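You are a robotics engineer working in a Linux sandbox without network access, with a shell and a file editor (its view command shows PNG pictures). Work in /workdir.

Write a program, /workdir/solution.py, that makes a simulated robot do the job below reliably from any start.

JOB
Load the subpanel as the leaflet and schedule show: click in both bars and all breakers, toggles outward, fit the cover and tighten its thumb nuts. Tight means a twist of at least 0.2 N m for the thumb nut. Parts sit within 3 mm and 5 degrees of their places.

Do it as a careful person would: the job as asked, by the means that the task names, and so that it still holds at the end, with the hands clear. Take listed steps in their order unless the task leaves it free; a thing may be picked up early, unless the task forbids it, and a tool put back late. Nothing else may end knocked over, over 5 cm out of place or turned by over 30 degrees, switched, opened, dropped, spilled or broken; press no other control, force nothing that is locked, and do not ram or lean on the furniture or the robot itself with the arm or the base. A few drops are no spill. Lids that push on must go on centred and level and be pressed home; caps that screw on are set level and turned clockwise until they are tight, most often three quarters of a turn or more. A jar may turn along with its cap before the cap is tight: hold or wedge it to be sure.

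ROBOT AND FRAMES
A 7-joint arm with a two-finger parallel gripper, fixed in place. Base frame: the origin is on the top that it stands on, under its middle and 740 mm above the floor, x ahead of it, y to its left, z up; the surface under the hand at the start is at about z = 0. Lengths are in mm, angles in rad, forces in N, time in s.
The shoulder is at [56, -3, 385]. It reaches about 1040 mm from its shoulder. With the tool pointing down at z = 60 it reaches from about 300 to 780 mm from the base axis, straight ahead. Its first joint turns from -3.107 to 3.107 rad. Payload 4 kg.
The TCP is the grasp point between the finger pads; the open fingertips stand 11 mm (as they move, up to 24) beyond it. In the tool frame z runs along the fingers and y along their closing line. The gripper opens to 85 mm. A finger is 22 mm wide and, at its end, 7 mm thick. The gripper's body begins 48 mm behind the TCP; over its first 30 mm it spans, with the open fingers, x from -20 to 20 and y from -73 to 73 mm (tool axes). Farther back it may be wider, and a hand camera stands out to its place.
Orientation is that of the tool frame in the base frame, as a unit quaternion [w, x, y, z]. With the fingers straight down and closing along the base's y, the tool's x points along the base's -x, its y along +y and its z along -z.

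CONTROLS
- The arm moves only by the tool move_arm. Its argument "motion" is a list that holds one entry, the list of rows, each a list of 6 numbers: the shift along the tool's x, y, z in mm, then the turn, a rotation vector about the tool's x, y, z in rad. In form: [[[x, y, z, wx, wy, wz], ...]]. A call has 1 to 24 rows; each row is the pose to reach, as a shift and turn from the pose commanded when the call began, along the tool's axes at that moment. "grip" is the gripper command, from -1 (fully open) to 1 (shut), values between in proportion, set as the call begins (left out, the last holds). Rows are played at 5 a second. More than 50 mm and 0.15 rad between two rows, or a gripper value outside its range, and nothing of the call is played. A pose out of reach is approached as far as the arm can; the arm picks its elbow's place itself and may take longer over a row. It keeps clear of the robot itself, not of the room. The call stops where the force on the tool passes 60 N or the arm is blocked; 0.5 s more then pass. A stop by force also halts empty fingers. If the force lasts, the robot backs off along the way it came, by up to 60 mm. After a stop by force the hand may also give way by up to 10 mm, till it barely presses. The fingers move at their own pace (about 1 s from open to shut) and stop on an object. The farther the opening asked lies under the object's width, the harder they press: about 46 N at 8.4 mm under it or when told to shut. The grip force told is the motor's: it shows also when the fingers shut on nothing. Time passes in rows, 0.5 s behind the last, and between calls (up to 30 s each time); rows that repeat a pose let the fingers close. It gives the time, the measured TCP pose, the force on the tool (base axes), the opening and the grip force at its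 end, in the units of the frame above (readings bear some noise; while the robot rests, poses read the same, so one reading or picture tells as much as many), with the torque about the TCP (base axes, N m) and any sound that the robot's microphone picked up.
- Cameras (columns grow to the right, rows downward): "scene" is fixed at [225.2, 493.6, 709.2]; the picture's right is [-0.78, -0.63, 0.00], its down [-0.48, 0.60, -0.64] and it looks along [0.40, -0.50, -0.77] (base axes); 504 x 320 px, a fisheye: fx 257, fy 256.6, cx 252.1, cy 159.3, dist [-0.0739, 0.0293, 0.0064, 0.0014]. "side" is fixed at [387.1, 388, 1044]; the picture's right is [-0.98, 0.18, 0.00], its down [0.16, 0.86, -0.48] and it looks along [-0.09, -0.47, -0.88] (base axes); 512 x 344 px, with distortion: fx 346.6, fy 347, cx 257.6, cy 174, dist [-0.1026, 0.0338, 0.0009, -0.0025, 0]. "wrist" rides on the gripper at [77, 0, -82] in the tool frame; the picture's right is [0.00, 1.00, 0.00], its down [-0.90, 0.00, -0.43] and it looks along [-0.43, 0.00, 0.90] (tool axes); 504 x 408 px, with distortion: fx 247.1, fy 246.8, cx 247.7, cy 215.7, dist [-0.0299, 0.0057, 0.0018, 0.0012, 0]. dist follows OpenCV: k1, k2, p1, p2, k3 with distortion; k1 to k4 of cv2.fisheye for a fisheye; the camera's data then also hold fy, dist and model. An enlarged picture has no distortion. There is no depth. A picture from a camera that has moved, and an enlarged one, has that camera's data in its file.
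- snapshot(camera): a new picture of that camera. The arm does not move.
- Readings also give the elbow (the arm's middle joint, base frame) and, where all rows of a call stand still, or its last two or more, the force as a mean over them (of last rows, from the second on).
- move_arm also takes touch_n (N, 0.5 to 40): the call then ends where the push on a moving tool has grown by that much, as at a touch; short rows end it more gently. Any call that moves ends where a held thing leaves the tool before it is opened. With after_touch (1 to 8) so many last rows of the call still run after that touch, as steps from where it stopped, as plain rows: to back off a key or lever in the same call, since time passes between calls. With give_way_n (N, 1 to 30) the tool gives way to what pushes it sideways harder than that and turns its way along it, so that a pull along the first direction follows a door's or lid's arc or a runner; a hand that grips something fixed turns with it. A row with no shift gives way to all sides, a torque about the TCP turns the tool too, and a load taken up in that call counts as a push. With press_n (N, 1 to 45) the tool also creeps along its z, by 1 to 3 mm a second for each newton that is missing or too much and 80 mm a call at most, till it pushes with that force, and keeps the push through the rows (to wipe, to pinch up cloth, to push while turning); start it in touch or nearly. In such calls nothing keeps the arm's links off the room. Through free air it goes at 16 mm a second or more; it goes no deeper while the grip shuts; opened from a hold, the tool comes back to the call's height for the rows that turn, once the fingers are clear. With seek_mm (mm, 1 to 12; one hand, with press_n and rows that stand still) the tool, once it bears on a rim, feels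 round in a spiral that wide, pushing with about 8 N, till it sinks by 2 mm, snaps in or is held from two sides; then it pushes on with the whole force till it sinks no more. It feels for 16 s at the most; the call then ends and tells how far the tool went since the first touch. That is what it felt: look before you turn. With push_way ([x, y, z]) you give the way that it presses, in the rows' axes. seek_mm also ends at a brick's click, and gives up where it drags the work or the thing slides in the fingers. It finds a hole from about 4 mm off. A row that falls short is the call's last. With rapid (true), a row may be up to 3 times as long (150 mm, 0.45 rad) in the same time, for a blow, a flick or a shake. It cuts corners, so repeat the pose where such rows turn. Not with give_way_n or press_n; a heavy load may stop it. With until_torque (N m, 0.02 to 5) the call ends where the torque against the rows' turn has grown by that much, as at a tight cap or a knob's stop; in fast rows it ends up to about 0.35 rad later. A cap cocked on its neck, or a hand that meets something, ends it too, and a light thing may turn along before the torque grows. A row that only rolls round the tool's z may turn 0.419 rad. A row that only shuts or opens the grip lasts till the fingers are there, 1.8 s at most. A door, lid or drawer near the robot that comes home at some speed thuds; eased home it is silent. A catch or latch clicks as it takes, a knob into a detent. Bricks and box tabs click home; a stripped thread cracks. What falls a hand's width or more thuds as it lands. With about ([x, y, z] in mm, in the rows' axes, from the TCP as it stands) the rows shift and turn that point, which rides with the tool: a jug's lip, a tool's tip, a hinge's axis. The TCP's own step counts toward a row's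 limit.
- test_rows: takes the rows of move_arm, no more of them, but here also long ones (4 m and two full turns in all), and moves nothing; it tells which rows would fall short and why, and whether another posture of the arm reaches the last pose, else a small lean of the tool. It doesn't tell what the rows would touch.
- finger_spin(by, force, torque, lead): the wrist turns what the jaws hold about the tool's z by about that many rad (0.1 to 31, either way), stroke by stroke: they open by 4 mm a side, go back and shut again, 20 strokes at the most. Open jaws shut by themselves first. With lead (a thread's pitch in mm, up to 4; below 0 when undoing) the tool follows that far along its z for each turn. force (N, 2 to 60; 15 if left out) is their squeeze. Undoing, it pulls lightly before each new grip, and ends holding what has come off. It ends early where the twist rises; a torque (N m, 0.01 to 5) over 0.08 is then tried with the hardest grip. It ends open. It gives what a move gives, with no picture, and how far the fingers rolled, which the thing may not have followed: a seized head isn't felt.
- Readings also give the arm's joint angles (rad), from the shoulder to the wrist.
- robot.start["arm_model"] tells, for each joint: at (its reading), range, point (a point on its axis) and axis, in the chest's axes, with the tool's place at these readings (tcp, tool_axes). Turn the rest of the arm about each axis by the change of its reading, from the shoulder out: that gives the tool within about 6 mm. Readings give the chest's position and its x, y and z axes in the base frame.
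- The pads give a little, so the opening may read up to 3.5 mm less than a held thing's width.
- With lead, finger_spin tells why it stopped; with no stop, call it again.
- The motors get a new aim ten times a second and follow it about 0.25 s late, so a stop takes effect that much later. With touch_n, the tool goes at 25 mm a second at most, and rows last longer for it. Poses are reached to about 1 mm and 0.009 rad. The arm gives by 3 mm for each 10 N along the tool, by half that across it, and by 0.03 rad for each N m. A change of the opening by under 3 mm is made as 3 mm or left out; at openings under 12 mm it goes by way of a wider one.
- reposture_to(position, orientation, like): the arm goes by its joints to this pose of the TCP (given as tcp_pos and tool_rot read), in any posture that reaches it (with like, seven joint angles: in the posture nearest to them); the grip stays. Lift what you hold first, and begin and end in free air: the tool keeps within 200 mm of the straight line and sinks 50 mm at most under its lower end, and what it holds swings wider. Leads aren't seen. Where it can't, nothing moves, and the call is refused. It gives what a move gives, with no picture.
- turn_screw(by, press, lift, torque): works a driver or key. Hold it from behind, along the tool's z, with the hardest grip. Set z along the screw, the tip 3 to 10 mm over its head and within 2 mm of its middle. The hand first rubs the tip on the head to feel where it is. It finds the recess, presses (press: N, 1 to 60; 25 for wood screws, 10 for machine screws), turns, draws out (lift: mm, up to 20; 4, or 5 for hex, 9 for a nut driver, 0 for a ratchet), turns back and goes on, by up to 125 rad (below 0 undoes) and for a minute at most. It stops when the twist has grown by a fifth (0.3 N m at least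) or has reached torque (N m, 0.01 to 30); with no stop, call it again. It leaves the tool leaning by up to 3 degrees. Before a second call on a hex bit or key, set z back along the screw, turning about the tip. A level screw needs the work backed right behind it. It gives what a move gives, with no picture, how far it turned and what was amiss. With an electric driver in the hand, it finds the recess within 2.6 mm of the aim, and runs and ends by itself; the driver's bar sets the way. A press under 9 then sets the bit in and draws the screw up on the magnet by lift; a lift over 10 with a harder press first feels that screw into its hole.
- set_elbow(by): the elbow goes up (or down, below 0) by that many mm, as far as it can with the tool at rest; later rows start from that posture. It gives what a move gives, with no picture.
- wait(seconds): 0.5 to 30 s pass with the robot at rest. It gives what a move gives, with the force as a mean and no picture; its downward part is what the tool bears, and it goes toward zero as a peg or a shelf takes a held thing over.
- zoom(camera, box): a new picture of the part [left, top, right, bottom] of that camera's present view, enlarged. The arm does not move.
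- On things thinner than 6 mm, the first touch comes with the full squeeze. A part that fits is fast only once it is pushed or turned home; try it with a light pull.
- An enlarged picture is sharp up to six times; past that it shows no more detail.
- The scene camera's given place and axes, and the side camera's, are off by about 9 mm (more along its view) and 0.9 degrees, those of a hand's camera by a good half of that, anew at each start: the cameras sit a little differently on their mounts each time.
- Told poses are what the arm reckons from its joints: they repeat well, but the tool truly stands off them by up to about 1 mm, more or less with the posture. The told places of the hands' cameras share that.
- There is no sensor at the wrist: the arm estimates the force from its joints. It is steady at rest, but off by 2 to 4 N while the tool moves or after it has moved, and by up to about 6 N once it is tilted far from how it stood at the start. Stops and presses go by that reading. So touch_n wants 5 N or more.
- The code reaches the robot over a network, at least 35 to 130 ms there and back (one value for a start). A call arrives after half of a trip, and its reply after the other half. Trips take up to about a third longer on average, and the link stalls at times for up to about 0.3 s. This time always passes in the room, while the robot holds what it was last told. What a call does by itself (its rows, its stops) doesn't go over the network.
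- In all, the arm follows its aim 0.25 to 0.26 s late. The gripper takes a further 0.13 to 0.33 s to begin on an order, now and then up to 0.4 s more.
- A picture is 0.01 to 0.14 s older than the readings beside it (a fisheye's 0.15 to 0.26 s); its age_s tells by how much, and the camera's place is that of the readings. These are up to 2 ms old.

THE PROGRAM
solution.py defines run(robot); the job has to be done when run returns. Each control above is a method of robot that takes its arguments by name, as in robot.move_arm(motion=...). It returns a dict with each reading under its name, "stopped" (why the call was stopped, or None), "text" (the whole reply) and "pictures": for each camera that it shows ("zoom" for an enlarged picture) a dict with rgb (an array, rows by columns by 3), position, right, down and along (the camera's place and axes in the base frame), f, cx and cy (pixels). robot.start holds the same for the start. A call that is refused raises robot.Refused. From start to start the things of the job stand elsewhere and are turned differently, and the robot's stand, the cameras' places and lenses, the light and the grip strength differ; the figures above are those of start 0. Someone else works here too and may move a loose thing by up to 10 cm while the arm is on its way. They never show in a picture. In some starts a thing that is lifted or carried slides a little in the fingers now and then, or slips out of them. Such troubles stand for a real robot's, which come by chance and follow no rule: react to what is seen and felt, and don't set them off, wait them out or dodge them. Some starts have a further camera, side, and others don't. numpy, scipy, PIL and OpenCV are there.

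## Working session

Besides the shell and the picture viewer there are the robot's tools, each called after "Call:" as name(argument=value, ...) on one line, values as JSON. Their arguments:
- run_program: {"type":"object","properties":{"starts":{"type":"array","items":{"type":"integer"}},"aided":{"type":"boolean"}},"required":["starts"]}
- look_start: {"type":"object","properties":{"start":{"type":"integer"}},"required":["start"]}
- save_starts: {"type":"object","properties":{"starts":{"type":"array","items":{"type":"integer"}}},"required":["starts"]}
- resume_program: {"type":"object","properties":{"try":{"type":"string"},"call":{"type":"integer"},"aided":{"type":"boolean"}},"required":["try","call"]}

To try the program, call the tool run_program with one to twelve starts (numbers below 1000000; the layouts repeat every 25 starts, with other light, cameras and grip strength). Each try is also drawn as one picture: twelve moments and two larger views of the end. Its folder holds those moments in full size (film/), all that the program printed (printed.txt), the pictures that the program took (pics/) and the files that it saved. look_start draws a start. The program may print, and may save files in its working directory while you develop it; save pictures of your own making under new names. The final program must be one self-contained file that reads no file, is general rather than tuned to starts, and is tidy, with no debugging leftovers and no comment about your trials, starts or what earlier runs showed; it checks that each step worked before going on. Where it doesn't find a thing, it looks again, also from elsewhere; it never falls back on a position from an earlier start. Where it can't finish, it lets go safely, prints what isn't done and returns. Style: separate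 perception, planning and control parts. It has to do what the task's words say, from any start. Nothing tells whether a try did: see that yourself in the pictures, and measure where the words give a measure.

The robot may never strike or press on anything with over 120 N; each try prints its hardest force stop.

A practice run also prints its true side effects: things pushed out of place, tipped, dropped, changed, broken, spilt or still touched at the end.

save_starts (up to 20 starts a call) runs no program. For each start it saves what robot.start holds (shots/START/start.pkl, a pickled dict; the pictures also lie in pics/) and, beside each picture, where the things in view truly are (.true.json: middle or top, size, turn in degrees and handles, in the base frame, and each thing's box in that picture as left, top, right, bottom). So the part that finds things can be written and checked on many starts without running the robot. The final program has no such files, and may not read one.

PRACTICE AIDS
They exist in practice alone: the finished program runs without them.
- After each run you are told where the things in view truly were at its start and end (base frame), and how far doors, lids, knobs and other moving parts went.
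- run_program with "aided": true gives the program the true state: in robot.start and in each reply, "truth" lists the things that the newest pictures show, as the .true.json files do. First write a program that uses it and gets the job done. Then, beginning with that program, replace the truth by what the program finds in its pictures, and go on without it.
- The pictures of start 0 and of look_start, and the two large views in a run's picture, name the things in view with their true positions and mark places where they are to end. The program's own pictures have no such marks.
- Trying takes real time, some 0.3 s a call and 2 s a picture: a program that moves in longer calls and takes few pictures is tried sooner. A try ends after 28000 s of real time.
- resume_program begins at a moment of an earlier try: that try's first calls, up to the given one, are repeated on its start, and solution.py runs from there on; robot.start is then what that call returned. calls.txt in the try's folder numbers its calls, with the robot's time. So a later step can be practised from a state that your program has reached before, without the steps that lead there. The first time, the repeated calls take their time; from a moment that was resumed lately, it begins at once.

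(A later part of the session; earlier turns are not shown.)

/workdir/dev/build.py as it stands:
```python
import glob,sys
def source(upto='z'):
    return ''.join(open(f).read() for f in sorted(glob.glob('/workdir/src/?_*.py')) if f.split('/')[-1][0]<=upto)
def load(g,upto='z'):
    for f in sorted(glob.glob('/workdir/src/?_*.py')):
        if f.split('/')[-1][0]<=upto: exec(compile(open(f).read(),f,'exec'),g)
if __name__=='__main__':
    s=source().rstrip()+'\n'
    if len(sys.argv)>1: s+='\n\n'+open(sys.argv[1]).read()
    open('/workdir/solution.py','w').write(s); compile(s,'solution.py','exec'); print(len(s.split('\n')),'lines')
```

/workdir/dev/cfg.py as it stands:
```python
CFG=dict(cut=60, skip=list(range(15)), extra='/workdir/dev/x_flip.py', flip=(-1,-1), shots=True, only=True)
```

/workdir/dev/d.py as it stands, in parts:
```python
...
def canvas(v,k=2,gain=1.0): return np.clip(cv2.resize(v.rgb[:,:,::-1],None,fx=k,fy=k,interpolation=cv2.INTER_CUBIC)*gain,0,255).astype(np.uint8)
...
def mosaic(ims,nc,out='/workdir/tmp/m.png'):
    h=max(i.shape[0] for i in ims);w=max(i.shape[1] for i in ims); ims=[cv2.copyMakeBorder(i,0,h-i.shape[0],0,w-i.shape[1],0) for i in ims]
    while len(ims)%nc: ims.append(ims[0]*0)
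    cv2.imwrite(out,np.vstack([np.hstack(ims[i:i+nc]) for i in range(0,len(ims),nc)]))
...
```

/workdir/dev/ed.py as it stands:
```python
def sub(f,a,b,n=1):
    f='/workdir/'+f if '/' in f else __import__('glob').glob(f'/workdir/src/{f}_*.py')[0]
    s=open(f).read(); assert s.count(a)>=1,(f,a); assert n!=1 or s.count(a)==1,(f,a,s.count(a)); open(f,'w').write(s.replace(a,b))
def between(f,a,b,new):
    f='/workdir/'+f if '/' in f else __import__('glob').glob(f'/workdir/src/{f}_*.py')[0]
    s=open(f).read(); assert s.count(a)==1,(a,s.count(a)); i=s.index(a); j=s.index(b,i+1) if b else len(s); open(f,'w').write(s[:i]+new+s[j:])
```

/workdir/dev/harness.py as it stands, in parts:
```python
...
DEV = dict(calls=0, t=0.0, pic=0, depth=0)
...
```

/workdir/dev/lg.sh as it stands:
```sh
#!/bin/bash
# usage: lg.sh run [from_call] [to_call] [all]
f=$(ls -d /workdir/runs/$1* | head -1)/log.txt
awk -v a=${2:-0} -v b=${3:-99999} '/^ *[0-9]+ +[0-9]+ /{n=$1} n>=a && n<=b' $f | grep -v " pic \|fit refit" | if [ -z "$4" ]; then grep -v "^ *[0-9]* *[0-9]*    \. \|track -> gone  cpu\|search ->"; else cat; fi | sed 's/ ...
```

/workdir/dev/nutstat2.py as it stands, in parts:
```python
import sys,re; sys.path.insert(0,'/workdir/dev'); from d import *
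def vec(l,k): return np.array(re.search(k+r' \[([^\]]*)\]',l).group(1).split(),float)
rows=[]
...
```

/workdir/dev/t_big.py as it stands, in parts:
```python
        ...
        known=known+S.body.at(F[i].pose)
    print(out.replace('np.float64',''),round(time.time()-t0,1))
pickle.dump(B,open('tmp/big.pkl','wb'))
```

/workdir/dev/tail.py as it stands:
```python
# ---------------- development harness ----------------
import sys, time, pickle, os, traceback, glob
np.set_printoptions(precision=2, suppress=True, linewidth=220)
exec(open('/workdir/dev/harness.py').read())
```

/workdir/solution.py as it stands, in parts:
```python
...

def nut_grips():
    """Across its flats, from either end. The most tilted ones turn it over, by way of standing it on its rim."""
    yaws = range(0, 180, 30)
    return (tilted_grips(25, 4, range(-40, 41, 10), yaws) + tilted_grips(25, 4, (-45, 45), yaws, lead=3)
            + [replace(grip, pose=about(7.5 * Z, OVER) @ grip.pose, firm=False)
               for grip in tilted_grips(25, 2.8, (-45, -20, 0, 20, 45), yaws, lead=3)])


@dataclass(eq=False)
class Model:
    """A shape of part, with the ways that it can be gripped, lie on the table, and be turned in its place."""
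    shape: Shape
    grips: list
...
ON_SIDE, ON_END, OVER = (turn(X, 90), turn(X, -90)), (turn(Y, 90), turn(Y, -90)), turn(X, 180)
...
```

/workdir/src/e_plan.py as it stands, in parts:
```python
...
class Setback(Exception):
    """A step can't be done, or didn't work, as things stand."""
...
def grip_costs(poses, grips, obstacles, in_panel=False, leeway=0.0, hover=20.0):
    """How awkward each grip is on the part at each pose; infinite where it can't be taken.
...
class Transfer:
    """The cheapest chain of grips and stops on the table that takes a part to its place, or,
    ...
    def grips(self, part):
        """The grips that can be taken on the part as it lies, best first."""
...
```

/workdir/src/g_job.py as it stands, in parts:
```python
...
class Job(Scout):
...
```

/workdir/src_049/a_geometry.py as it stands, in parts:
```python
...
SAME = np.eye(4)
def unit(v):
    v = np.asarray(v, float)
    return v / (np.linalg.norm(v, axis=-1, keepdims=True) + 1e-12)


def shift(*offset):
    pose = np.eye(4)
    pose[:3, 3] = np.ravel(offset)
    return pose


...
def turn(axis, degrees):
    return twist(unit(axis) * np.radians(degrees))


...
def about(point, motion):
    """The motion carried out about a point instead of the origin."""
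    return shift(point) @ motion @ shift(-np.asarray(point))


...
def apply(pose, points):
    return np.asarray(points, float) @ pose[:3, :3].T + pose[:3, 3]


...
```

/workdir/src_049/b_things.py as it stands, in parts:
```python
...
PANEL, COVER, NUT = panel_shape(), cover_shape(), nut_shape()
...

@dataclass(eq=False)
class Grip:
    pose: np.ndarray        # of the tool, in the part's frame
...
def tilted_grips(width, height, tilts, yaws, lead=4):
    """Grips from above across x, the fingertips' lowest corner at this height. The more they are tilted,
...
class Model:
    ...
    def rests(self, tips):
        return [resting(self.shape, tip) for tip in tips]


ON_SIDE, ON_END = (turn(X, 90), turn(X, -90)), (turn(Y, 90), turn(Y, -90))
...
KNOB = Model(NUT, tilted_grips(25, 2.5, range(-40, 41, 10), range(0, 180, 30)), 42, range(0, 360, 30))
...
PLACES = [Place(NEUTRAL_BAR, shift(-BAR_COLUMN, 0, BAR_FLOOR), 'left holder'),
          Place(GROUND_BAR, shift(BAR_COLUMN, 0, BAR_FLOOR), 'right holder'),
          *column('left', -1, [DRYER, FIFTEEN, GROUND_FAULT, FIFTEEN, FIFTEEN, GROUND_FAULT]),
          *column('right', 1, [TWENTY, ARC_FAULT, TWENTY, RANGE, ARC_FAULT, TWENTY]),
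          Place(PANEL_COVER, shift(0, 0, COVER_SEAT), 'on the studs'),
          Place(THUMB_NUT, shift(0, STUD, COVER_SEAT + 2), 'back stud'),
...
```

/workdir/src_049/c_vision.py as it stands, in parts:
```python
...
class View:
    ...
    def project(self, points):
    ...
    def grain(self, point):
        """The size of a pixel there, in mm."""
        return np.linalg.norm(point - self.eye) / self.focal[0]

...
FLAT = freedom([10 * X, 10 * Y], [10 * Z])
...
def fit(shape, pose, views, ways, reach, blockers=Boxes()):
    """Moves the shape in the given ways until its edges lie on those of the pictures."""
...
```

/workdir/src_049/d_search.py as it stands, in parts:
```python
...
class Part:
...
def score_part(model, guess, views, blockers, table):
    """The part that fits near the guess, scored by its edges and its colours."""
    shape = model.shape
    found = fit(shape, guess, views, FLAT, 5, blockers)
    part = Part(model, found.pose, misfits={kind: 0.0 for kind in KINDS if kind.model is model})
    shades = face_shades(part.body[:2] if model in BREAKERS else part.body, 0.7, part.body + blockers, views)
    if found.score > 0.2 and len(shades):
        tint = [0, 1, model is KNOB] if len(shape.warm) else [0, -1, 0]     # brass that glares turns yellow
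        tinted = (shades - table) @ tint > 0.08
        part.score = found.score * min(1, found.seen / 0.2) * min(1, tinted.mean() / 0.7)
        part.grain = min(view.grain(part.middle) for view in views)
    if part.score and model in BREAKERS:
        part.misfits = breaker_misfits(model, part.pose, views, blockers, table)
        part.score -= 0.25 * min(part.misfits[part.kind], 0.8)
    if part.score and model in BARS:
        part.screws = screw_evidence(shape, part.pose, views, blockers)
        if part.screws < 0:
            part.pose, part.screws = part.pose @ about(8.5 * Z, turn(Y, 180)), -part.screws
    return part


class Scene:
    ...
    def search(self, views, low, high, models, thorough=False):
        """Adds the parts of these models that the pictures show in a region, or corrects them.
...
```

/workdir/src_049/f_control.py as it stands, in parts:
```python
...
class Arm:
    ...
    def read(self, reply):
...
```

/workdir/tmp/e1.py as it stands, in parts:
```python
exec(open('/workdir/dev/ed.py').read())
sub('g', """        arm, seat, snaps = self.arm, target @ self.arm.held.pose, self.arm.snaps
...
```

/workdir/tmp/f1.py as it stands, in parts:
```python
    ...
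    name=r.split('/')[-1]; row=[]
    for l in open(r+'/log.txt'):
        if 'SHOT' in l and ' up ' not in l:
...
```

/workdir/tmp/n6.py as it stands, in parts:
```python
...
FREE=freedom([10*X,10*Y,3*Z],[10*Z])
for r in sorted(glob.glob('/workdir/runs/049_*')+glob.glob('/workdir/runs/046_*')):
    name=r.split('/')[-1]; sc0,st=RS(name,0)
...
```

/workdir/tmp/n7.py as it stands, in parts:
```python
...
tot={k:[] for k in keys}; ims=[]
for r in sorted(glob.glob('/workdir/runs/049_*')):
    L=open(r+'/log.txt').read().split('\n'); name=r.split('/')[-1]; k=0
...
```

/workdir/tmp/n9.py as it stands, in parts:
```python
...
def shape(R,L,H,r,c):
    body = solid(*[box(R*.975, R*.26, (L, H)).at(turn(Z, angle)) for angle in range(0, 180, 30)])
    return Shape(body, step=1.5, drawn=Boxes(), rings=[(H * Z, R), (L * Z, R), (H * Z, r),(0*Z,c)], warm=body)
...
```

Call:
run_program(starts=[420,421,423,424,425,426])

```text
start 420: the program ran to its end; ended at 462 s after 227 calls; force stops 0; side effects: none; picture: runs/051_start420/film.png
truly, at the start (base frame, mm): subpanel middle [289.0, 141.0, 42.0], turned -89.0 degrees; panel cover middle [291.0, -202.0, 9.0], turned -75.0 degrees; neutral bar middle [477.0, -42.0, 9.0], turned -1.0 degrees; ground bar middle [546.0, -127.0, 7.0], turned 173.0 degrees; dryer breaker middle [368.0, 394.0, 25.0], turned -37.0 degrees; fifteen amp breaker middle [206.0, 661.0, 12.0], turned 15.0 degrees; ground fault breaker middle [495.0, 456.0, 12.0], turned -109.0 degrees; fifteen amp breaker middle [242.0, 608.0, 12.0], turned -131.0 degrees; fifteen amp breaker middle [121.0, 350.0, 12.0], turned -96.0 degrees; ground fault breaker middle [484.0, 119.0, 12.0], turned 134.0 degrees; twenty amp breaker middle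 [267.0, 471.0, 12.0], turned 104.0 degrees; arc fault breaker middle [158.0, 475.0, 12.0], turned -69.0 degrees; twenty amp breaker middle [499.0, 622.0, 12.0], turned 84.0 degrees; range breaker middle [370.0, 553.0, 34.0], turned -81.0 degrees; arc fault breaker middle [233.0, 353.0, 12.0], turned 56.0 degrees; twenty amp breaker middle [372.0, 673.0, 12.0], turned -118.0 degrees
truly, at the end (base frame, mm): subpanel middle [289.0, 141.0, 42.0], turned -89.0 degrees; panel cover middle [291.0, -202.0, 9.0], turned -75.0 degrees; neutral bar middle [477.0, -42.0, 9.0], turned -1.0 degrees; ground bar middle [546.0, -127.0, 7.0], turned 173.0 degrees; dryer breaker middle [368.0, 394.0, 25.0], turned -37.0 degrees; fifteen amp breaker middle [206.0, 661.0, 12.0], turned 15.0 degrees; ground fault breaker middle [495.0, 456.0, 12.0], turned -109.0 degrees; fifteen amp breaker middle [242.0, 608.0, 12.0], turned -131.0 degrees; fifteen amp breaker middle [121.0, 350.0, 12.0], turned -96.0 degrees; ground fault breaker middle [484.0, 119.0, 12.0], turned 134.0 degrees; twenty amp breaker middle [267.0, 471.0, 12.0], turned 104.0 degrees; arc fault breaker middle [158.0, 475.0, 12.0], turned -69.0 degrees; twenty amp breaker middle [499.0, 622.0, 12.0], turned 84.0 degrees; range breaker middle [370.0, 553.0, 34.0], turned -81.0 degrees; arc fault breaker middle [233.0, 353.0, 12.0], turned 56.0 degrees; twenty amp breaker middle [372.0, 673.0, 12.0], turned -118.0 degrees
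Stopped: flipped. Not done: thumb nut (back stud); thumb nut
step 15 t=462 real=554

start 421: the program ran to its end; ended at 329 s after 154 calls; force stops 0; side effects: none; picture: runs/051_start421/film.png
truly, at the start (base frame, mm): subpanel middle [310.0, 150.0, 42.0], turned -90.0 degrees; panel cover middle [236.0, -241.0, 9.0], turned 88.0 degrees; neutral bar middle [288.0, -52.0, 7.0], turned -80.0 degrees; ground bar middle [486.0, -209.0, 7.0], turned -15.0 degrees; dryer breaker middle [464.0, 510.0, 25.0], turned -15.0 degrees; fifteen amp breaker middle [74.0, 343.0, 12.0], turned -28.0 degrees; ground fault breaker middle [204.0, 364.0, 34.0], turned -97.0 degrees; fifteen amp breaker middle [231.0, 579.0, 12.0], turned 53.0 degrees; fifteen amp breaker middle [327.0, 592.0, 12.0], turned 32.0 degrees; ground fault breaker middle [477.0, 142.0, 12.0], turned -101.0 degrees; twenty amp breaker middle [110.0, 576.0, 12.0], turned 50.0 degrees; arc fault breaker middle [397.0, 428.0, 12.0], turned 37.0 degrees; twenty amp breaker middle [302.0, 467.0, 12.0], turned -71.0 degrees; range breaker middle [461.0, 648.0, 25.0], turned 171.0 degrees; arc fault breaker middle [270.0, 357.0, 34.0], turned -115.0 degrees; twenty amp breaker middle [403.0, 348.0, 12.0], turned -156.0 degrees
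truly, at the end (base frame, mm): subpanel middle [310.0, 150.0, 42.0], turned -90.0 degrees; panel cover middle [236.0, -241.0, 9.0], turned 88.0 degrees; neutral bar middle [288.0, -52.0, 7.0], turned -80.0 degrees; ground bar middle [486.0, -209.0, 7.0], turned -15.0 degrees; dryer breaker middle [464.0, 510.0, 25.0], turned -15.0 degrees; fifteen amp breaker middle [74.0, 343.0, 12.0], turned -28.0 degrees; ground fault breaker middle [204.0, 364.0, 34.0], turned -97.0 degrees; fifteen amp breaker middle [231.0, 579.0, 12.0], turned 53.0 degrees; fifteen amp breaker middle [327.0, 592.0, 12.0], turned 32.0 degrees; ground fault breaker middle [477.0, 142.0, 12.0], turned -101.0 degrees; twenty amp breaker middle [110.0, 576.0, 12.0], turned 50.0 degrees; arc fault breaker middle [397.0, 428.0, 12.0], turned 37.0 degrees; twenty amp breaker middle [302.0, 467.0, 12.0], turned -71.0 degrees; range breaker middle [461.0, 648.0, 25.0], turned 171.0 degrees; arc fault breaker middle [270.0, 357.0, 34.0], turned -115.0 degrees; twenty amp breaker middle [403.0, 348.0, 12.0], turned -156.0 degrees
Stopped: flipped. Not done: thumb nut (back stud); thumb nut
step 15 t=329 real=477

start 423: the program ran to its end; ended at 311 s after 133 calls; force stops 0; side effects: none; picture: runs/051_start423/film.png
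truly, at the start (base frame, mm): subpanel middle [291.0, 192.0, 42.0], turned -89.0 degrees; panel cover middle [300.0, -147.0, 9.0], turned -86.0 degrees; neutral bar middle [599.0, -80.0, 7.0], turned -98.0 degrees; ground bar middle [504.0, -289.0, 7.0], turned 45.0 degrees; dryer breaker middle [439.0, 535.0, 25.0], turned -44.0 degrees; fifteen amp breaker middle [58.0, 473.0, 12.0], turned 45.0 degrees; ground fault breaker middle [184.0, 412.0, 12.0], turned 115.0 degrees; fifteen amp breaker middle [383.0, 410.0, 12.0], turned -94.0 degrees; fifteen amp breaker middle [284.0, 398.0, 12.0], turned -24.0 degrees; ground fault breaker middle [506.0, 493.0, 12.0], turned 151.0 degrees; twenty amp breaker middle [288.0, 556.0, 12.0], turned 158.0 degrees; arc fault breaker middle [467.0, 399.0, 12.0], turned 140.0 degrees; twenty amp breaker middle [499.0, 666.0, 12.0], turned -129.0 degrees; range breaker middle [171.0, 734.0, 25.0], turned 26.0 degrees; arc fault breaker middle [307.0, 665.0, 12.0], turned 97.0 degrees; twenty amp breaker middle [103.0, 606.0, 12.0], turned 160.0 degrees
truly, at the end (base frame, mm): subpanel middle [291.0, 192.0, 42.0], turned -89.0 degrees; panel cover middle [300.0, -147.0, 9.0], turned -86.0 degrees; neutral bar middle [599.0, -80.0, 7.0], turned -98.0 degrees; ground bar middle [504.0, -289.0, 7.0], turned 45.0 degrees; dryer breaker middle [439.0, 535.0, 25.0], turned -44.0 degrees; fifteen amp breaker middle [58.0, 473.0, 12.0], turned 45.0 degrees; ground fault breaker middle [184.0, 412.0, 12.0], turned 115.0 degrees; fifteen amp breaker middle [383.0, 410.0, 12.0], turned -94.0 degrees; fifteen amp breaker middle [284.0, 398.0, 12.0], turned -24.0 degrees; ground fault breaker middle [506.0, 493.0, 12.0], turned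 151.0 degrees; twenty amp breaker middle [288.0, 556.0, 12.0], turned 158.0 degrees; arc fault breaker middle [467.0, 399.0, 12.0], turned 140.0 degrees; twenty amp breaker middle [499.0, 666.0, 12.0], turned -129.0 degrees; range breaker middle [171.0, 734.0, 25.0], turned 26.0 degrees; arc fault breaker middle [307.0, 665.0, 12.0], turned 97.0 degrees; twenty amp breaker middle [103.0, 606.0, 12.0], turned 160.0 degrees
Stopped: flipped. Not done: thumb nut (back stud); thumb nut
step 15 t=311 real=469

start 424: the program ran to its end; ended at 336 s after 145 calls; force stops 0; side effects: none; picture: runs/051_start424/film.png
truly, at the start (base frame, mm): subpanel middle [275.0, 141.0, 42.0], turned -87.0 degrees; panel cover middle [234.0, -202.0, 9.0], turned -91.0 degrees; neutral bar middle [487.0, -148.0, 9.0], turned 8.0 degrees; ground bar middle [539.0, -273.0, 7.0], turned -120.0 degrees; dryer breaker middle [382.0, 390.0, 25.0], turned 96.0 degrees; fifteen amp breaker middle [289.0, 386.0, 12.0], turned -123.0 degrees; ground fault breaker middle [186.0, 383.0, 12.0], turned -141.0 degrees; fifteen amp breaker middle [307.0, 664.0, 12.0], turned 27.0 degrees; fifteen amp breaker middle [136.0, 648.0, 12.0], turned -176.0 degrees; ground fault breaker middle [510.0, 581.0, 12.0], turned -105.0 degrees; twenty amp breaker middle [267.0, 541.0, 12.0], turned -26.0 degrees; arc fault breaker middle [382.0, 505.0, 12.0], turned 111.0 degrees; twenty amp breaker middle [128.0, 574.0, 12.0], turned 12.0 degrees; range breaker middle [480.0, 367.0, 25.0], turned 6.0 degrees; arc fault breaker middle [60.0, 442.0, 12.0], turned -146.0 degrees; twenty amp breaker middle [481.0, 226.0, 12.0], turned 67.0 degrees
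truly, at the end (base frame, mm): subpanel middle [275.0, 141.0, 42.0], turned -87.0 degrees; panel cover middle [234.0, -202.0, 9.0], turned -91.0 degrees; neutral bar middle [487.0, -148.0, 9.0], turned 8.0 degrees; ground bar middle [539.0, -273.0, 7.0], turned -120.0 degrees; dryer breaker middle [382.0, 390.0, 25.0], turned 96.0 degrees; fifteen amp breaker middle [289.0, 386.0, 12.0], turned -123.0 degrees; ground fault breaker middle [186.0, 383.0, 12.0], turned -141.0 degrees; fifteen amp breaker middle [307.0, 664.0, 12.0], turned 27.0 degrees; fifteen amp breaker middle [136.0, 648.0, 12.0], turned -176.0 degrees; ground fault breaker middle [510.0, 581.0, 12.0], turned -105.0 degrees; twenty amp breaker middle [267.0, 541.0, 12.0], turned -26.0 degrees; arc fault breaker middle [382.0, 505.0, 12.0], turned 111.0 degrees; twenty amp breaker middle [128.0, 574.0, 12.0], turned 12.0 degrees; range breaker middle [480.0, 367.0, 25.0], turned 6.0 degrees; arc fault breaker middle [60.0, 442.0, 12.0], turned -146.0 degrees; twenty amp breaker middle [481.0, 226.0, 12.0], turned 67.0 degrees
Stopped: flipped. Not done: thumb nut (back stud); thumb nut
step 15 t=336 real=486

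start 425: the program ran to its end; ended at 265 s after 105 calls; force stops 0; side effects: none; picture: runs/051_start425/film.png
truly, at the start (base frame, mm): subpanel middle [189.0, -269.0, 42.0], turned -134.0 degrees; panel cover middle [-114.0, -476.0, 9.0], turned -161.0 degrees; neutral bar middle [151.0, -709.0, 7.0], turned -55.0 degrees; ground bar middle [150.0, -606.0, 9.0], turned -62.0 degrees; dryer breaker middle [521.0, -146.0, 25.0], turned -44.0 degrees; fifteen amp breaker middle [222.0, 45.0, 12.0], turned -141.0 degrees; ground fault breaker middle [167.0, -35.0, 34.0], turned -137.0 degrees; fifteen amp breaker middle [666.0, -42.0, 12.0], turned -61.0 degrees; fifteen amp breaker middle [456.0, -41.0, 12.0], turned 80.0 degrees; ground fault breaker middle [439.0, -201.0, 12.0], turned -20.0 degrees; twenty amp breaker middle [518.0, 168.0, 12.0], turned 100.0 degrees; arc fault breaker middle [592.0, 98.0, 12.0], turned 166.0 degrees; twenty amp breaker middle [414.0, 47.0, 12.0], turned -48.0 degrees; range breaker middle [551.0, 1.0, 25.0], turned -46.0 degrees; arc fault breaker middle [217.0, 169.0, 12.0], turned -138.0 degrees; twenty amp breaker middle [326.0, -86.0, 12.0], turned 126.0 degrees
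truly, at the end (base frame, mm): subpanel middle [189.0, -269.0, 42.0], turned -134.0 degrees; panel cover middle [-114.0, -476.0, 9.0], turned -161.0 degrees; neutral bar middle [151.0, -709.0, 7.0], turned -55.0 degrees; ground bar middle [150.0, -606.0, 9.0], turned -62.0 degrees; dryer breaker middle [521.0, -146.0, 25.0], turned -44.0 degrees; fifteen amp breaker middle [222.0, 45.0, 12.0], turned -141.0 degrees; ground fault breaker middle [167.0, -35.0, 34.0], turned -137.0 degrees; fifteen amp breaker middle [666.0, -42.0, 12.0], turned -61.0 degrees; fifteen amp breaker middle [456.0, -41.0, 12.0], turned 80.0 degrees; ground fault breaker middle [439.0, -201.0, 12.0], turned -20.0 degrees; twenty amp breaker middle [518.0, 168.0, 12.0], turned 100.0 degrees; arc fault breaker middle [592.0, 98.0, 12.0], turned 166.0 degrees; twenty amp breaker middle [414.0, 47.0, 12.0], turned -48.0 degrees; range breaker middle [551.0, 1.0, 25.0], turned -46.0 degrees; arc fault breaker middle [217.0, 169.0, 12.0], turned -138.0 degrees; twenty amp breaker middle [326.0, -86.0, 12.0], turned 126.0 degrees
Stopped: flipped. Not done: thumb nut (back stud); thumb nut
step 15 t=265 real=401

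start 426: the program ran to its end; ended at 512 s after 258 calls; force stops 0; side effects: none; picture: runs/051_start426/film.png
truly, at the start (base frame, mm): subpanel middle [283.0, 60.0, 42.0], turned -91.0 degrees; panel cover middle [187.0, -303.0, 9.0], turned -116.0 degrees; neutral bar middle [472.0, -81.0, 7.0], turned 0.0 degrees; ground bar middle [672.0, -261.0, 7.0], turned 152.0 degrees; dryer breaker middle [309.0, 483.0, 25.0], turned 42.0 degrees; fifteen amp breaker middle [363.0, 352.0, 12.0], turned 92.0 degrees; ground fault breaker middle [81.0, 314.0, 12.0], turned 136.0 degrees; fifteen amp breaker middle [492.0, 176.0, 12.0], turned -88.0 degrees; fifteen amp breaker middle [186.0, 522.0, 12.0], turned 74.0 degrees; ground fault breaker middle [480.0, 373.0, 12.0], turned 79.0 degrees; twenty amp breaker middle [468.0, 268.0, 12.0], turned 9.0 degrees; arc fault breaker middle [224.0, 362.0, 12.0], turned -45.0 degrees; twenty amp breaker middle [432.0, 500.0, 12.0], turned 106.0 degrees; range breaker middle [324.0, 592.0, 25.0], turned -22.0 degrees; arc fault breaker middle [228.0, 258.0, 12.0], turned 9.0 degrees; twenty amp breaker middle [488.0, 61.0, 12.0], turned 138.0 degrees
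truly, at the end (base frame, mm): subpanel middle [283.0, 60.0, 42.0], turned -91.0 degrees; panel cover middle [187.0, -303.0, 9.0], turned -116.0 degrees; neutral bar middle [472.0, -81.0, 7.0], turned 0.0 degrees; ground bar middle [672.0, -261.0, 7.0], turned 152.0 degrees; dryer breaker middle [309.0, 483.0, 25.0], turned 42.0 degrees; fifteen amp breaker middle [363.0, 352.0, 12.0], turned 92.0 degrees; ground fault breaker middle [81.0, 314.0, 12.0], turned 136.0 degrees; fifteen amp breaker middle [492.0, 176.0, 12.0], turned -88.0 degrees; fifteen amp breaker middle [186.0, 522.0, 12.0], turned 74.0 degrees; ground fault breaker middle [480.0, 373.0, 12.0], turned 79.0 degrees; twenty amp breaker middle [468.0, 268.0, 12.0], turned 9.0 degrees; arc fault breaker middle [224.0, 362.0, 12.0], turned -45.0 degrees; twenty amp breaker middle [432.0, 500.0, 12.0], turned 106.0 degrees; range breaker middle [324.0, 592.0, 25.0], turned -22.0 degrees; arc fault breaker middle [228.0, 258.0, 12.0], turned 9.0 degrees; twenty amp breaker middle [488.0, 61.0, 12.0], turned 138.0 degrees
Stopped: flipped. Not done: thumb nut (back stud); thumb nut
step 15 t=512 real=636
```

```bash
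cd /workdir && for s in 420 421 423 424 425 426; do echo == $s; dev/lg.sh 051_start$s | awk '/inspect <thumb/{p=1} p' | grep -v "SHOT\|let_go\|set_down\|inspect <\|pick_up <" | cut -c1-100 | head -12; done
```

```text
== 420
 85 224 inspect -> <thumb nut [ 667 -119 8] +z s=0.83 g=0.2> cpu=3.1
 90 239 fit take s=0.80 seen=0.53 [-1. -0.2 -0.3 0. -0. 0. ]
 95 246 pick_up -> w=25 tilt=0 cpu=0.1
 97 251 in_hand s=0.91 seen=0.39 w=201 [-0.2 -0.2 -0.1 -0. -0. -0. ] 
 97 251 carry -> place=False tilt=0 cpu=0.4
 116 284 fit take s=0.84 seen=0.52 [ 1.8 -0.2 -0.4 0. -0. -0. ]
 121 290 pick_up -> w=25 tilt=45 cpu=0.1
 124 297 in_hand s=0.92 seen=0.38 w=187 [ 0.3 -0.2 -0.3 0. -0. -0. ] 
 124 297 carry -> place=False tilt=45 cpu=0.3
 144 330 fit take s=0.78 seen=0.70 [-0.2 4.2 0.7 1.3 0. 0. ]
 149 336 pick_up -> w=25 tilt=45 cpu=0.1
 152 343 in_hand s=0.85 seen=0.46 w=162 [-0.1 0.1 0.1 0.1 -0. -0. ] 
== 421
 83 213 inspect -> <thumb nut [488 45 8] +z s=0.69 g=0.2> cpu=1.7
 86 220 fit take s=0.80 seen=0.55 [-0.2 -0.8 -0.2 0. 0. -0. ]
 91 227 pick_up -> w=25 tilt=0 cpu=0.1
 93 230 in_hand s=0.87 seen=0.39 w=189 [-0.1 0.4 -0.2 0. 0. -0. ] 
 93 230 carry -> place=False tilt=0 cpu=0.4
 109 255 fit take s=0.03 seen=0.61 [ 3.5 -0.9 1.1 0. 0. 0. ]
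 109 255 SETBACK it is no longer where it was
 109 255 recover 
 112 258 inspect -> <thumb nut [ 551 -209 8] +z s=0.72 g=0.2> cpu=1.7
 114 263 fit take s=0.75 seen=0.54 [-0. -0.9 -0.2 0. 0. 0. ]
 119 269 pick_up -> w=25 tilt=0 cpu=0.1
 121 272 in_hand s=0.83 seen=0.42 w=180 [ 0. -0.6 -0.2 -0. -0. 0. ] 
== 423
 79 195 inspect -> <thumb nut [482 -78 8] +z s=0.75 g=0.2> cpu=4.7
 83 208 fit take s=0.82 seen=0.60 [-0.4 0.1 0.3 -0. 0. 0. ]
 88 215 pick_up -> w=25 tilt=45 cpu=0.1
 92 225 in_hand s=0.89 seen=0.42 w=202 [ 0.1 -0. -0.2 -0. -0. 0. ] 
 92 225 carry -> place=False tilt=45 cpu=0.4
 111 256 fit take s=0.68 seen=0.83 [ 5.2 0.2 -0.3 -0. -0.6 -0. ]
 111 256 SETBACK it is no longer where it was
 111 256 recover 
 114 261 inspect -> <thumb nut [ 595 -145 8] +z s=0.74 g=0.2> cpu=4.1
 114 261 SETBACK there is no room for the fingers
 114 261 recover 
 117 268 inspect -> <thumb nut [ 595 -144 7] +z s=0.76 g=0.2> cpu=3.9
== 424
 82 217 inspect -> <thumb nut [ 670 -104 8] +z s=0.80 g=0.2> cpu=4.7
 85 229 fit take s=0.86 seen=0.53 [ 0.4 0.9 -0.5 0. -0. -0. ]
 91 236 pick_up -> w=25 tilt=50 cpu=2.4
 93 242 carry -> place=False tilt=40 cpu=0.1
 111 273 fit take s=0.69 seen=0.82 [-0.2 -3.6 0.8 -0.5 -0. -0. ]
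 116 279 pick_up -> w=25 tilt=45 cpu=1.9
 118 284 SETBACK it slipped out of the fingers
 118 284 recover 
 126 298 inspect -> <thumb nut [ 421 -295 8] +z s=0.75 g=0.2> cpu=2.8
 126 298 SETBACK there is no room for the fingers
 126 298 recover 
 129 304 inspect -> <thumb nut [ 421 -295 8] +z s=0.75 g=0.2> cpu=3.0
== 425
 83 207 inspect -> <thumb nut [ -14 -681 8] +z s=0.74 g=0.2> cpu=3.6
 83 207 SETBACK there is no room for the fingers
 83 207 recover 
 86 215 inspect -> <thumb nut [ -14 -681 8] +z s=0.74 g=0.2> cpu=3.2
 86 215 SETBACK there is no room for the fingers
 86 215 recover 
 89 222 inspect -> <thumb nut [ -14 -681 8] +z s=0.73 g=0.2> cpu=3.7
 89 222 SETBACK there is no room for the fingers
 89 222 recover 
 92 229 inspect -> <thumb nut [ -14 -682 8] +z s=0.72 g=0.2> cpu=3.6
 92 229 SETBACK there is no room for the fingers
 92 229 recover 
== 426
 82 211 inspect -> <thumb nut [ 431 -324 8] +z s=0.73 g=0.2> cpu=2.6
 85 220 fit take s=0.79 seen=0.61 [ 0.5 -0.3 0.1 0. 0. 0. ]
 90 226 pick_up -> w=25 tilt=45 cpu=0.1
 94 236 in_hand s=0.72 seen=0.38 w=137 [ 0.2 -0.2 0.4 0. 0.1 0. ] 
 94 236 carry -> place=False tilt=45 cpu=0.5
 114 266 fit take s=0.71 seen=0.82 [-0.4 -0.3 0.6 -0. 0.5 0. ]
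 119 273 pick_up -> w=25 tilt=45 cpu=0.1
 121 276 SETBACK it slipped out of the fingers
 121 276 recover 
 128 288 inspect -> <thumb nut [ 399 -235 8] +z s=0.65 g=0.2> cpu=3.2
 131 297 fit take s=0.42 seen=0.62 [ 3.6 -1.1 -2.3 -0. 0. -0. ]
 136 303 pick_up -> w=25 tilt=45 cpu=0.1
```

```bash
cd /workdir && cat > tmp/f2.py <<'E'
import sys,re; sys.path.insert(0,'/workdir/dev'); from d import *
def crop(im,v,P,k,h=80):
    c=(v.project(P)*k).astype(int); im=cv2.copyMakeBorder(im,h,h,h,h,0); return im[c[1]:c[1]+2*h,c[0]:c[0]+2*h]
ims=[]
for r in sorted(glob.glob('/workdir/runs/05[01]_*')):
    name=r.split('/')[-1]
    for l in open(r+'/log.txt'):
        w=l.split()
        if 'SHOT' in l and w[3]=='over':
            n=int(w[4]); T=np.vstack([np.array(w[5:],float).reshape(3,4),[0,0,0,1]]); P=apply(T,NUT.middle); tag=w[3]
        elif 'inspect -> <thumb' in l:
            n=int(w[0]); P=np.array(re.search(r'\[([^\]]*)\]',l).group(1).split(),float); tag='insp'+l.split(']')[1].split()[0]
        else: continue
        v=RV(name,n); up=shift(P*(X+Y)); F=[fit(NUT,g,[v],FLAT,8) for g in (up,up@about(7.5*Z,OVER))]
        slant=np.degrees(np.arccos(unit(v.eye-P)[2]))
        txt=f'{len(ims)} {name[4:]} {n} {tag} {slant:.0f} up {F[0].score:.2f} {F[0].weight:.0f} over {F[1].score:.2f} {F[1].weight:.0f}'; print(txt)
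        k=3*v.grain(P); a=crop(canvas(v,k),v,P,k).copy(); cv2.putText(a,str(len(ims)),(3,14),0,.5,(0,255,0)); ims.append(a)
mosaic(ims,9)
E
python tmp/f2.py | sed 's/start//' | paste - - | column -t -s$'\t'
```

```text
bash: column: command not found
```

View /workdir/tmp/m.png

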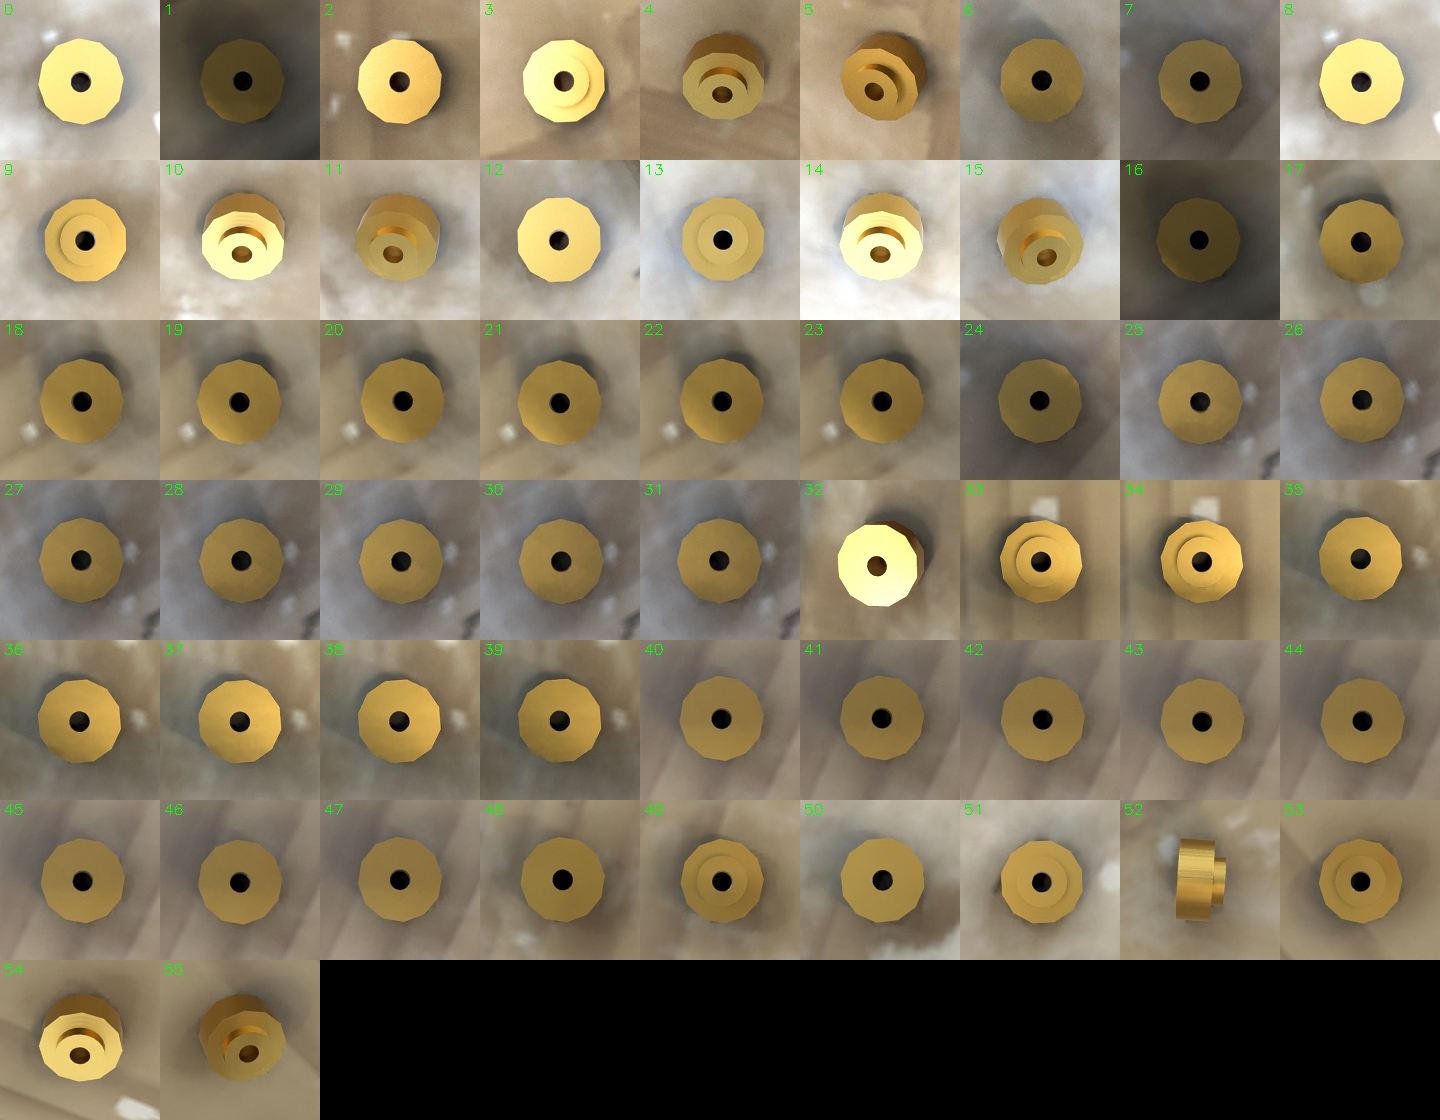

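```bash
cd /workdir && python tmp/f2.py | sed 's/start//' | awk '$1<18 || ($1>=32 && $1<=35) || $1>47' | paste - -
```

```text
0 420 84 insp+z 1 up 0.91 354 over 0.45 162	1 421 84 insp+z 1 up 0.70 255 over 0.37 79
2 422 80 insp+z 1 up 0.94 357 over 0.44 152	3 422 129 over 0 up 0.86 314 over 0.68 423
4 422 132 over 36 up 0.59 210 over 0.76 497	5 422 135 over 35 up 0.55 183 over 0.74 469
6 422 139 insp+z 0 up 0.77 266 over 0.39 99	7 423 80 insp+z 1 up 0.80 304 over 0.40 115
8 420 85 insp+z 1 up 0.90 353 over 0.45 161	9 420 160 over 1 up 0.75 264 over 0.70 429
10 420 163 over 35 up 0.64 241 over 0.77 508	11 420 167 over 35 up 0.48 128 over 0.66 381
12 420 171 insp+z 1 up 0.89 344 over 0.43 148	13 420 217 over 1 up 0.69 225 over 0.67 402
14 420 220 over 35 up 0.59 210 over 0.72 455	15 420 226 over 35 up 0.51 143 over 0.71 435
16 421 83 insp+z 1 up 0.71 262 over 0.37 82	17 421 112 insp+z 2 up 0.80 330 over 0.42 145
32 424 82 insp+z 18 up 0.89 445 over 0.50 227	33 424 126 insp+z 0 up 0.76 261 over 0.75 501
34 424 129 insp+z 0 up 0.77 264 over 0.77 518	35 424 132 insp+z 0 up 0.89 333 over 0.45 165
48 426 82 insp+z 1 up 0.79 289 over 0.39 100	49 426 128 insp+z 1 up 0.70 238 over 0.67 413
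50 426 170 insp+z 1 up 0.86 335 over 0.43 144	51 426 213 insp+z 1 up 0.74 258 over 0.64 382
52 426 231 insp+y 0 up 0.24 -36 over 0.24 -66	53 426 249 over 1 up 0.71 232 over 0.64 376
54 426 252 over 35 up 0.65 246 over 0.78 519	55 426 257 over 35 up 0.50 145 over 0.64 369
```

```bash
cd /workdir && python - <<'E'
exec(open('/workdir/dev/ed.py').read())
between('b',"def nut_grips():","@dataclass(eq=False)\nclass Model:",'''def nut_grips():
    """Across its flats, from either end. The most tilted ones turn it over, by way of standing it on its rim."""
    def family(height, tilts):
        return [grip for tilt in tilts
                for grip in tilted_grips(25, height, [tilt], range(0, 180, 30), max(4, abs(tilt) / 11))]

    from_below = family(2.8, (-65, -55, -20, 0, 20, 55, 65))
    return (family(4, (-45, -30, -20, -10, 0, 10, 20, 30, 45))
            + [replace(grip, pose=about(NUT.middle, OVER) @ grip.pose, firm=False) for grip in from_below])


''')
sub('d','''    found = fit(shape, guess, views, FLAT, 5, blockers)
    part = Part(''','''    found = fit(shape, guess, views, FLAT, 5, blockers)
    if model is KNOB:       # only the edge of its collar tells which way up a nut lies
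        other = fit(shape, found.pose @ about(shape.middle, OVER), views, FLAT, 5, blockers)
        found = other if other.weight > 1.1 * found.weight + 20 else found
    part = Part(''')
E
cat > tmp/f3.py <<'E'
import sys,re; sys.path.insert(0,'/workdir/dev'); from d import *
# feasibility of nut chains on the emptied table
for r in sorted(glob.glob('/workdir/runs/049_*')+glob.glob('/workdir/runs/046_*')):
    name=r.split('/')[-1]
    try: sc,st=RS(name,15)
    except Exception: continue
    out=[]
    for p in [p for p in sc.loose if p.model is KNOB]:
        t0=time.process_time(); t=Transfer(sc,p,PLACES[15]); c=[]
        for rest in KNOB.rests((SAME,OVER,ON_SIDE[0])):
            q=replace(p,pose=shift(p.middle*(X+Y))@turn(Z,np.random.uniform(0,360))@rest)
            c.append((grip_costs(q.pose,KNOB.grips,t.obstacles)[0]+t.once_held).min())
            if np.isinf(c[-1]): c[-1]=-len(t.grips(q))
        out+=[np.round(c,1),f'{time.process_time()-t0:.1f}s']
    print(name,*out)
E
python tmp/f3.py
```

```text
046_start339 [   0.9   15.7 -380. ] 2.7s [ 0.9 16.4 12.1] 0.6s
046_start340 [   0.9   15.  -400. ] 3.4s [ 0.9 11.9  5.5] 0.7s
046_start342 [ 0.9 16.2  5.4] 0.6s [ 0.9 14.8 10.2] 0.6s
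046_start354 [   1.2   16.5 -134. ] 2.8s [   0.9   16.6 -390. ] 2.4s
046_start358 [ 0.9 12.9 12.1] 0.6s [   0.9   14.5 -400. ] 2.4s
046_start360 [ 0.9 15.9  5.6] 0.5s [ 0.9 12.8  5.3] 0.5s
046_start363 [   1.2   14.8 -206. ] 2.7s [ 0.9 15.  10.7] 0.5s
046_start371 [ 0.9 15.6 10.9] 0.6s [   1.2   14.7 -102. ] 3.2s
049_start400 [   1.     9.4 -400. ] 2.7s [ 1.3 15.2 -6. ] 3.3s
049_start401 [ 0.9 10.8 10.1] 0.6s [ 0.9 11.   5.4] 0.5s
049_start402 [  1.3  14.7 -81. ] 3.0s [ 0.9 16.4 12.3] 0.5s
049_start403 [ 0.9 11.  10. ] 0.5s [ 0.9 14.1 10.9] 0.6s
049_start404 [   0.9   16.6 -400. ] 2.2s [   1.2   16.3 -251. ] 2.4s
049_start405 [ 0.9 13.7 10.9] 0.5s [ 0.9 14.1  9.9] 0.5s
049_start406 [ 0.9 14.  10.9] 0.5s [ 0.9 13.6 10.6] 0.5s
049_start407 [ 0.9 13.4  7.5] 0.6s [ 0.9 13.7 10.8] 0.5s
049_start416 [ 0.9 15.9 11.2] 0.5s [ 0.9  9.7 10.1] 0.6s
049_start418 [ 0.9 14.9 10.6] 0.6s [ 0.9 17.5 12.8] 0.6s
```

```bash
cd /workdir && python - <<'E'
exec(open('/workdir/dev/ed.py').read())
between('b',"def nut_grips():","@dataclass(eq=False)\nclass Model:",'''def nut_grips():
    """Across its flats, from either end. The most tilted ones turn it over, by way of standing it on its rim."""
    def family(height, tilts):
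        return [grip for tilt in (0, *tilts, *np.negative(tilts))
                for grip in tilted_grips(25, height, [tilt], range(0, 180, 30), max(4, abs(tilt) / 11))]

    return family(4, (10, 20, 30, 38, 45, 60, 90)) + [
        replace(grip, pose=about(NUT.middle, OVER) @ grip.pose, firm=False) for grip in family(2.8, (20, 55, 65))]


''')
E
python tmp/f3.py | head -8; echo "CFG=dict(cut=90, resume=[('049_start400',15),('049_start404',15),('049_start407',15),('049_start402',15)], extra='/workdir/dev/x_flip.py', flip=(-1,0))" > dev/cfg.py; python dev/build.py dev/tail.py; for s in 400 404 407 402; do grep "fill ===== 15" runs/049_start$s/log.txt; done
```

```text
046_start339 [ 0.9 15.7 11.1] 0.8s [ 0.9 12.8 11.7] 0.8s
046_start340 [ 0.9 15.  11.5] 1.0s [   0.9   11.8 -400. ] 2.9s
046_start342 [ 0.9 16.1 10.5] 0.9s [ 0.9 14.7  5.4] 0.8s
046_start354 [   1.2   12.1 -188. ] 3.1s [ 0.9 16.6 11.1] 0.8s
046_start358 [ 0.9 15.5 11.2] 0.8s [ 0.9 11.  10.5] 0.8s
046_start360 [ 0.9 15.9 11.1] 0.8s [ 0.9 12.2  5.7] 0.8s
046_start363 [   1.2   14.8 -121. ] 3.2s [ 0.9 11.5  4.7] 0.8s
046_start371 [ 0.9 15.6 10.9] 0.8s [   1.4   14.2 -117. ] 3.5s
2366 lines
 825   1516 fill ===== 15 thumb nut back stud
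 836   1521 fill ===== 15 thumb nut back stud
 753   1334 fill ===== 15 thumb nut back stud
 935   1724 fill ===== 15 thumb nut back stud
```

```bash
cd /workdir && cat > tmp/f4.py <<'E'
import sys,re; sys.path.insert(0,'/workdir/dev'); from d import *
sc,st=RS('046_start354',15)
for p in [p for p in sc.loose if p.model is KNOB]:
    t=Transfer(sc,p,PLACES[15]); print(p.middle)
    for yaw in range(0,360,45):
        pose=shift(p.middle*(X+Y))@turn(Z,yaw)@KNOB.rests([ON_SIDE[0]])[0]
        c=grip_costs(pose,KNOB.grips,t.obstacles)[0]; k=np.isfinite(c)
        print(yaw,[(round(np.degrees(np.arccos(KNOB.grips[i].pose[2,2]*-1))),c[i].round(1),t.once_held[i].round(1)) for i in np.where(k)[0]])
E
python tmp/f4.py | sed 's/np.float64//g' | cut -c1-200
```

```text
[633.04  -3.2    7.5 ]
0 [(30, (2.1), (1.7)), (38, (2.1), (2.3)), (45, (2.2), (3.0)), (60, (2.2), (6.7)), (60, (2.4), (9.2)), (90, (2.4), (8.9))]
45 []
90 []
135 [(115, (2.8), (10.5)), (115, (2.5), (9.4))]
180 [(160, (2.2), (15.7)), (125, (2.3), (10.5)), (125, (2.1), (9.3)), (115, (2.3), (9.4))]
225 [(115, (2.3), (9.4))]
270 []
315 [(60, (2.8), (6.7)), (60, (3.1), (9.2))]
[ 670.71 -145.69    7.5 ]
0 [(60, (2.2), (6.6)), (60, (2.4), (9.1)), (90, (2.3), (8.8)), (90, (2.3), (8.9))]
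45 [(90, (2.3), (8.8)), (90, (2.7), (8.9)), (115, (2.4), (9.5)), (115, (2.4), (9.0))]
90 [(90, (2.3), (8.8))]
135 [(90, (2.3), (8.8)), (90, (2.4), (8.9)), (125, (2.4), (10.6)), (125, (2.2), (10.1)), (115, (2.3), (9.5)), (115, (2.3), (9.0))]
180 [(90, (2.3), (8.8)), (90, (2.3), (8.9)), (115, (2.4), (9.5)), (115, (2.3), (9.0))]
225 [(90, (2.7), (8.8)), (90, (2.3), (8.9))]
270 [(90, (2.3), (8.9))]
315 [(45, (2.1), (3.5)), (45, (2.4), (3.0)), (60, (2.2), (6.6)), (60, (2.3), (9.1)), (90, (2.4), (8.8)), (90, (2.3), (8.9))]
```

```bash
cd /workdir && cat >> dev/x_flip.py <<'E'
_install, _aside = Job.install, Job.set_aside
def install(self, place, target):
    if CFG.get('shed') and DEV['step'] not in DEV.setdefault('shed', []):
        DEV['shed'].append(DEV['step']); raise Setback('dev shed')
    return _install(self, place, target)
def set_aside(self, attempt):
    if attempt < 2 and CFG.get('shed'): raise Setback('dev no aside')
    return _aside(self, attempt)
Job.install, Job.set_aside = install, set_aside
E
echo "CFG=dict(cut=90, resume=[('049_start400',15),('049_start404',15),('049_start407',15),('049_start402',15)], extra='/workdir/dev/x_flip.py', flip=(-1,0), shed=True)" > dev/cfg.py; python dev/build.py dev/tail.py
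```

```text
2366 lines
```

Call:
resume_program(try="049_start400", call=825)

```text
start 400: the program ran to its end; ended at 2211 s after 331 calls; force stops 0; side effects: none; picture: runs/052_start400/film.png
truly, at the start (base frame, mm): subpanel middle [189.0, -269.0, 42.0], turned -134.0 degrees; panel cover middle [-114.0, -476.0, 9.0], turned -161.0 degrees; neutral bar middle [151.0, -709.0, 7.0], turned -55.0 degrees; ground bar middle [150.0, -606.0, 9.0], turned -62.0 degrees; dryer breaker middle [521.0, -146.0, 25.0], turned -44.0 degrees; fifteen amp breaker middle [222.0, 45.0, 12.0], turned -141.0 degrees; ground fault breaker middle [167.0, -35.0, 34.0], turned -137.0 degrees; fifteen amp breaker middle [666.0, -42.0, 12.0], turned -61.0 degrees; fifteen amp breaker middle [456.0, -41.0, 12.0], turned 80.0 degrees; ground fault breaker middle [439.0, -201.0, 12.0], turned -20.0 degrees; twenty amp breaker middle [518.0, 168.0, 12.0], turned 100.0 degrees; arc fault breaker middle [592.0, 98.0, 12.0], turned 166.0 degrees; twenty amp breaker middle [414.0, 47.0, 12.0], turned -48.0 degrees; range breaker middle [551.0, 1.0, 25.0], turned -46.0 degrees; arc fault breaker middle [217.0, 169.0, 12.0], turned -138.0 degrees; twenty amp breaker middle [326.0, -86.0, 12.0], turned 126.0 degrees
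truly, at the end (base frame, mm): subpanel middle [189.0, -270.0, 42.0], turned -134.0 degrees; panel cover middle [190.0, -270.0, 75.0], turned -134.0 degrees; neutral bar middle [268.0, -188.0, 47.0], turned -134.0 degrees; ground bar middle [111.0, -352.0, 47.0], turned 46.0 degrees; dryer breaker middle [264.0, -284.0, 48.0], turned -134.0 degrees; fifteen amp breaker middle [181.0, -205.0, 48.0], turned -134.0 degrees; ground fault breaker middle [163.0, -187.0, 48.0], turned -134.0 degrees; fifteen amp breaker middle [200.0, -222.0, 48.0], turned -134.0 degrees; fifteen amp breaker middle [236.0, -258.0, 48.0], turned -134.0 degrees; ground fault breaker middle [218.0, -240.0, 48.0], turned -134.0 degrees; twenty amp breaker middle [179.0, -317.0, 48.0], turned -134.0 degrees; arc fault breaker middle [197.0, -335.0, 48.0], turned -134.0 degrees; twenty amp breaker middle [106.0, -247.0, 48.0], turned -134.0 degrees; range breaker middle [152.0, -291.0, 48.0], turned -134.0 degrees; arc fault breaker middle [124.0, -265.0, 48.0], turned -134.0 degrees; twenty amp breaker middle [216.0, -353.0, 48.0], turned -134.0 degrees
thumb nut, back stud: dev shed; trying again
thumb nut, front stud: dev shed; trying again
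step 16 t=2211 real=810
```

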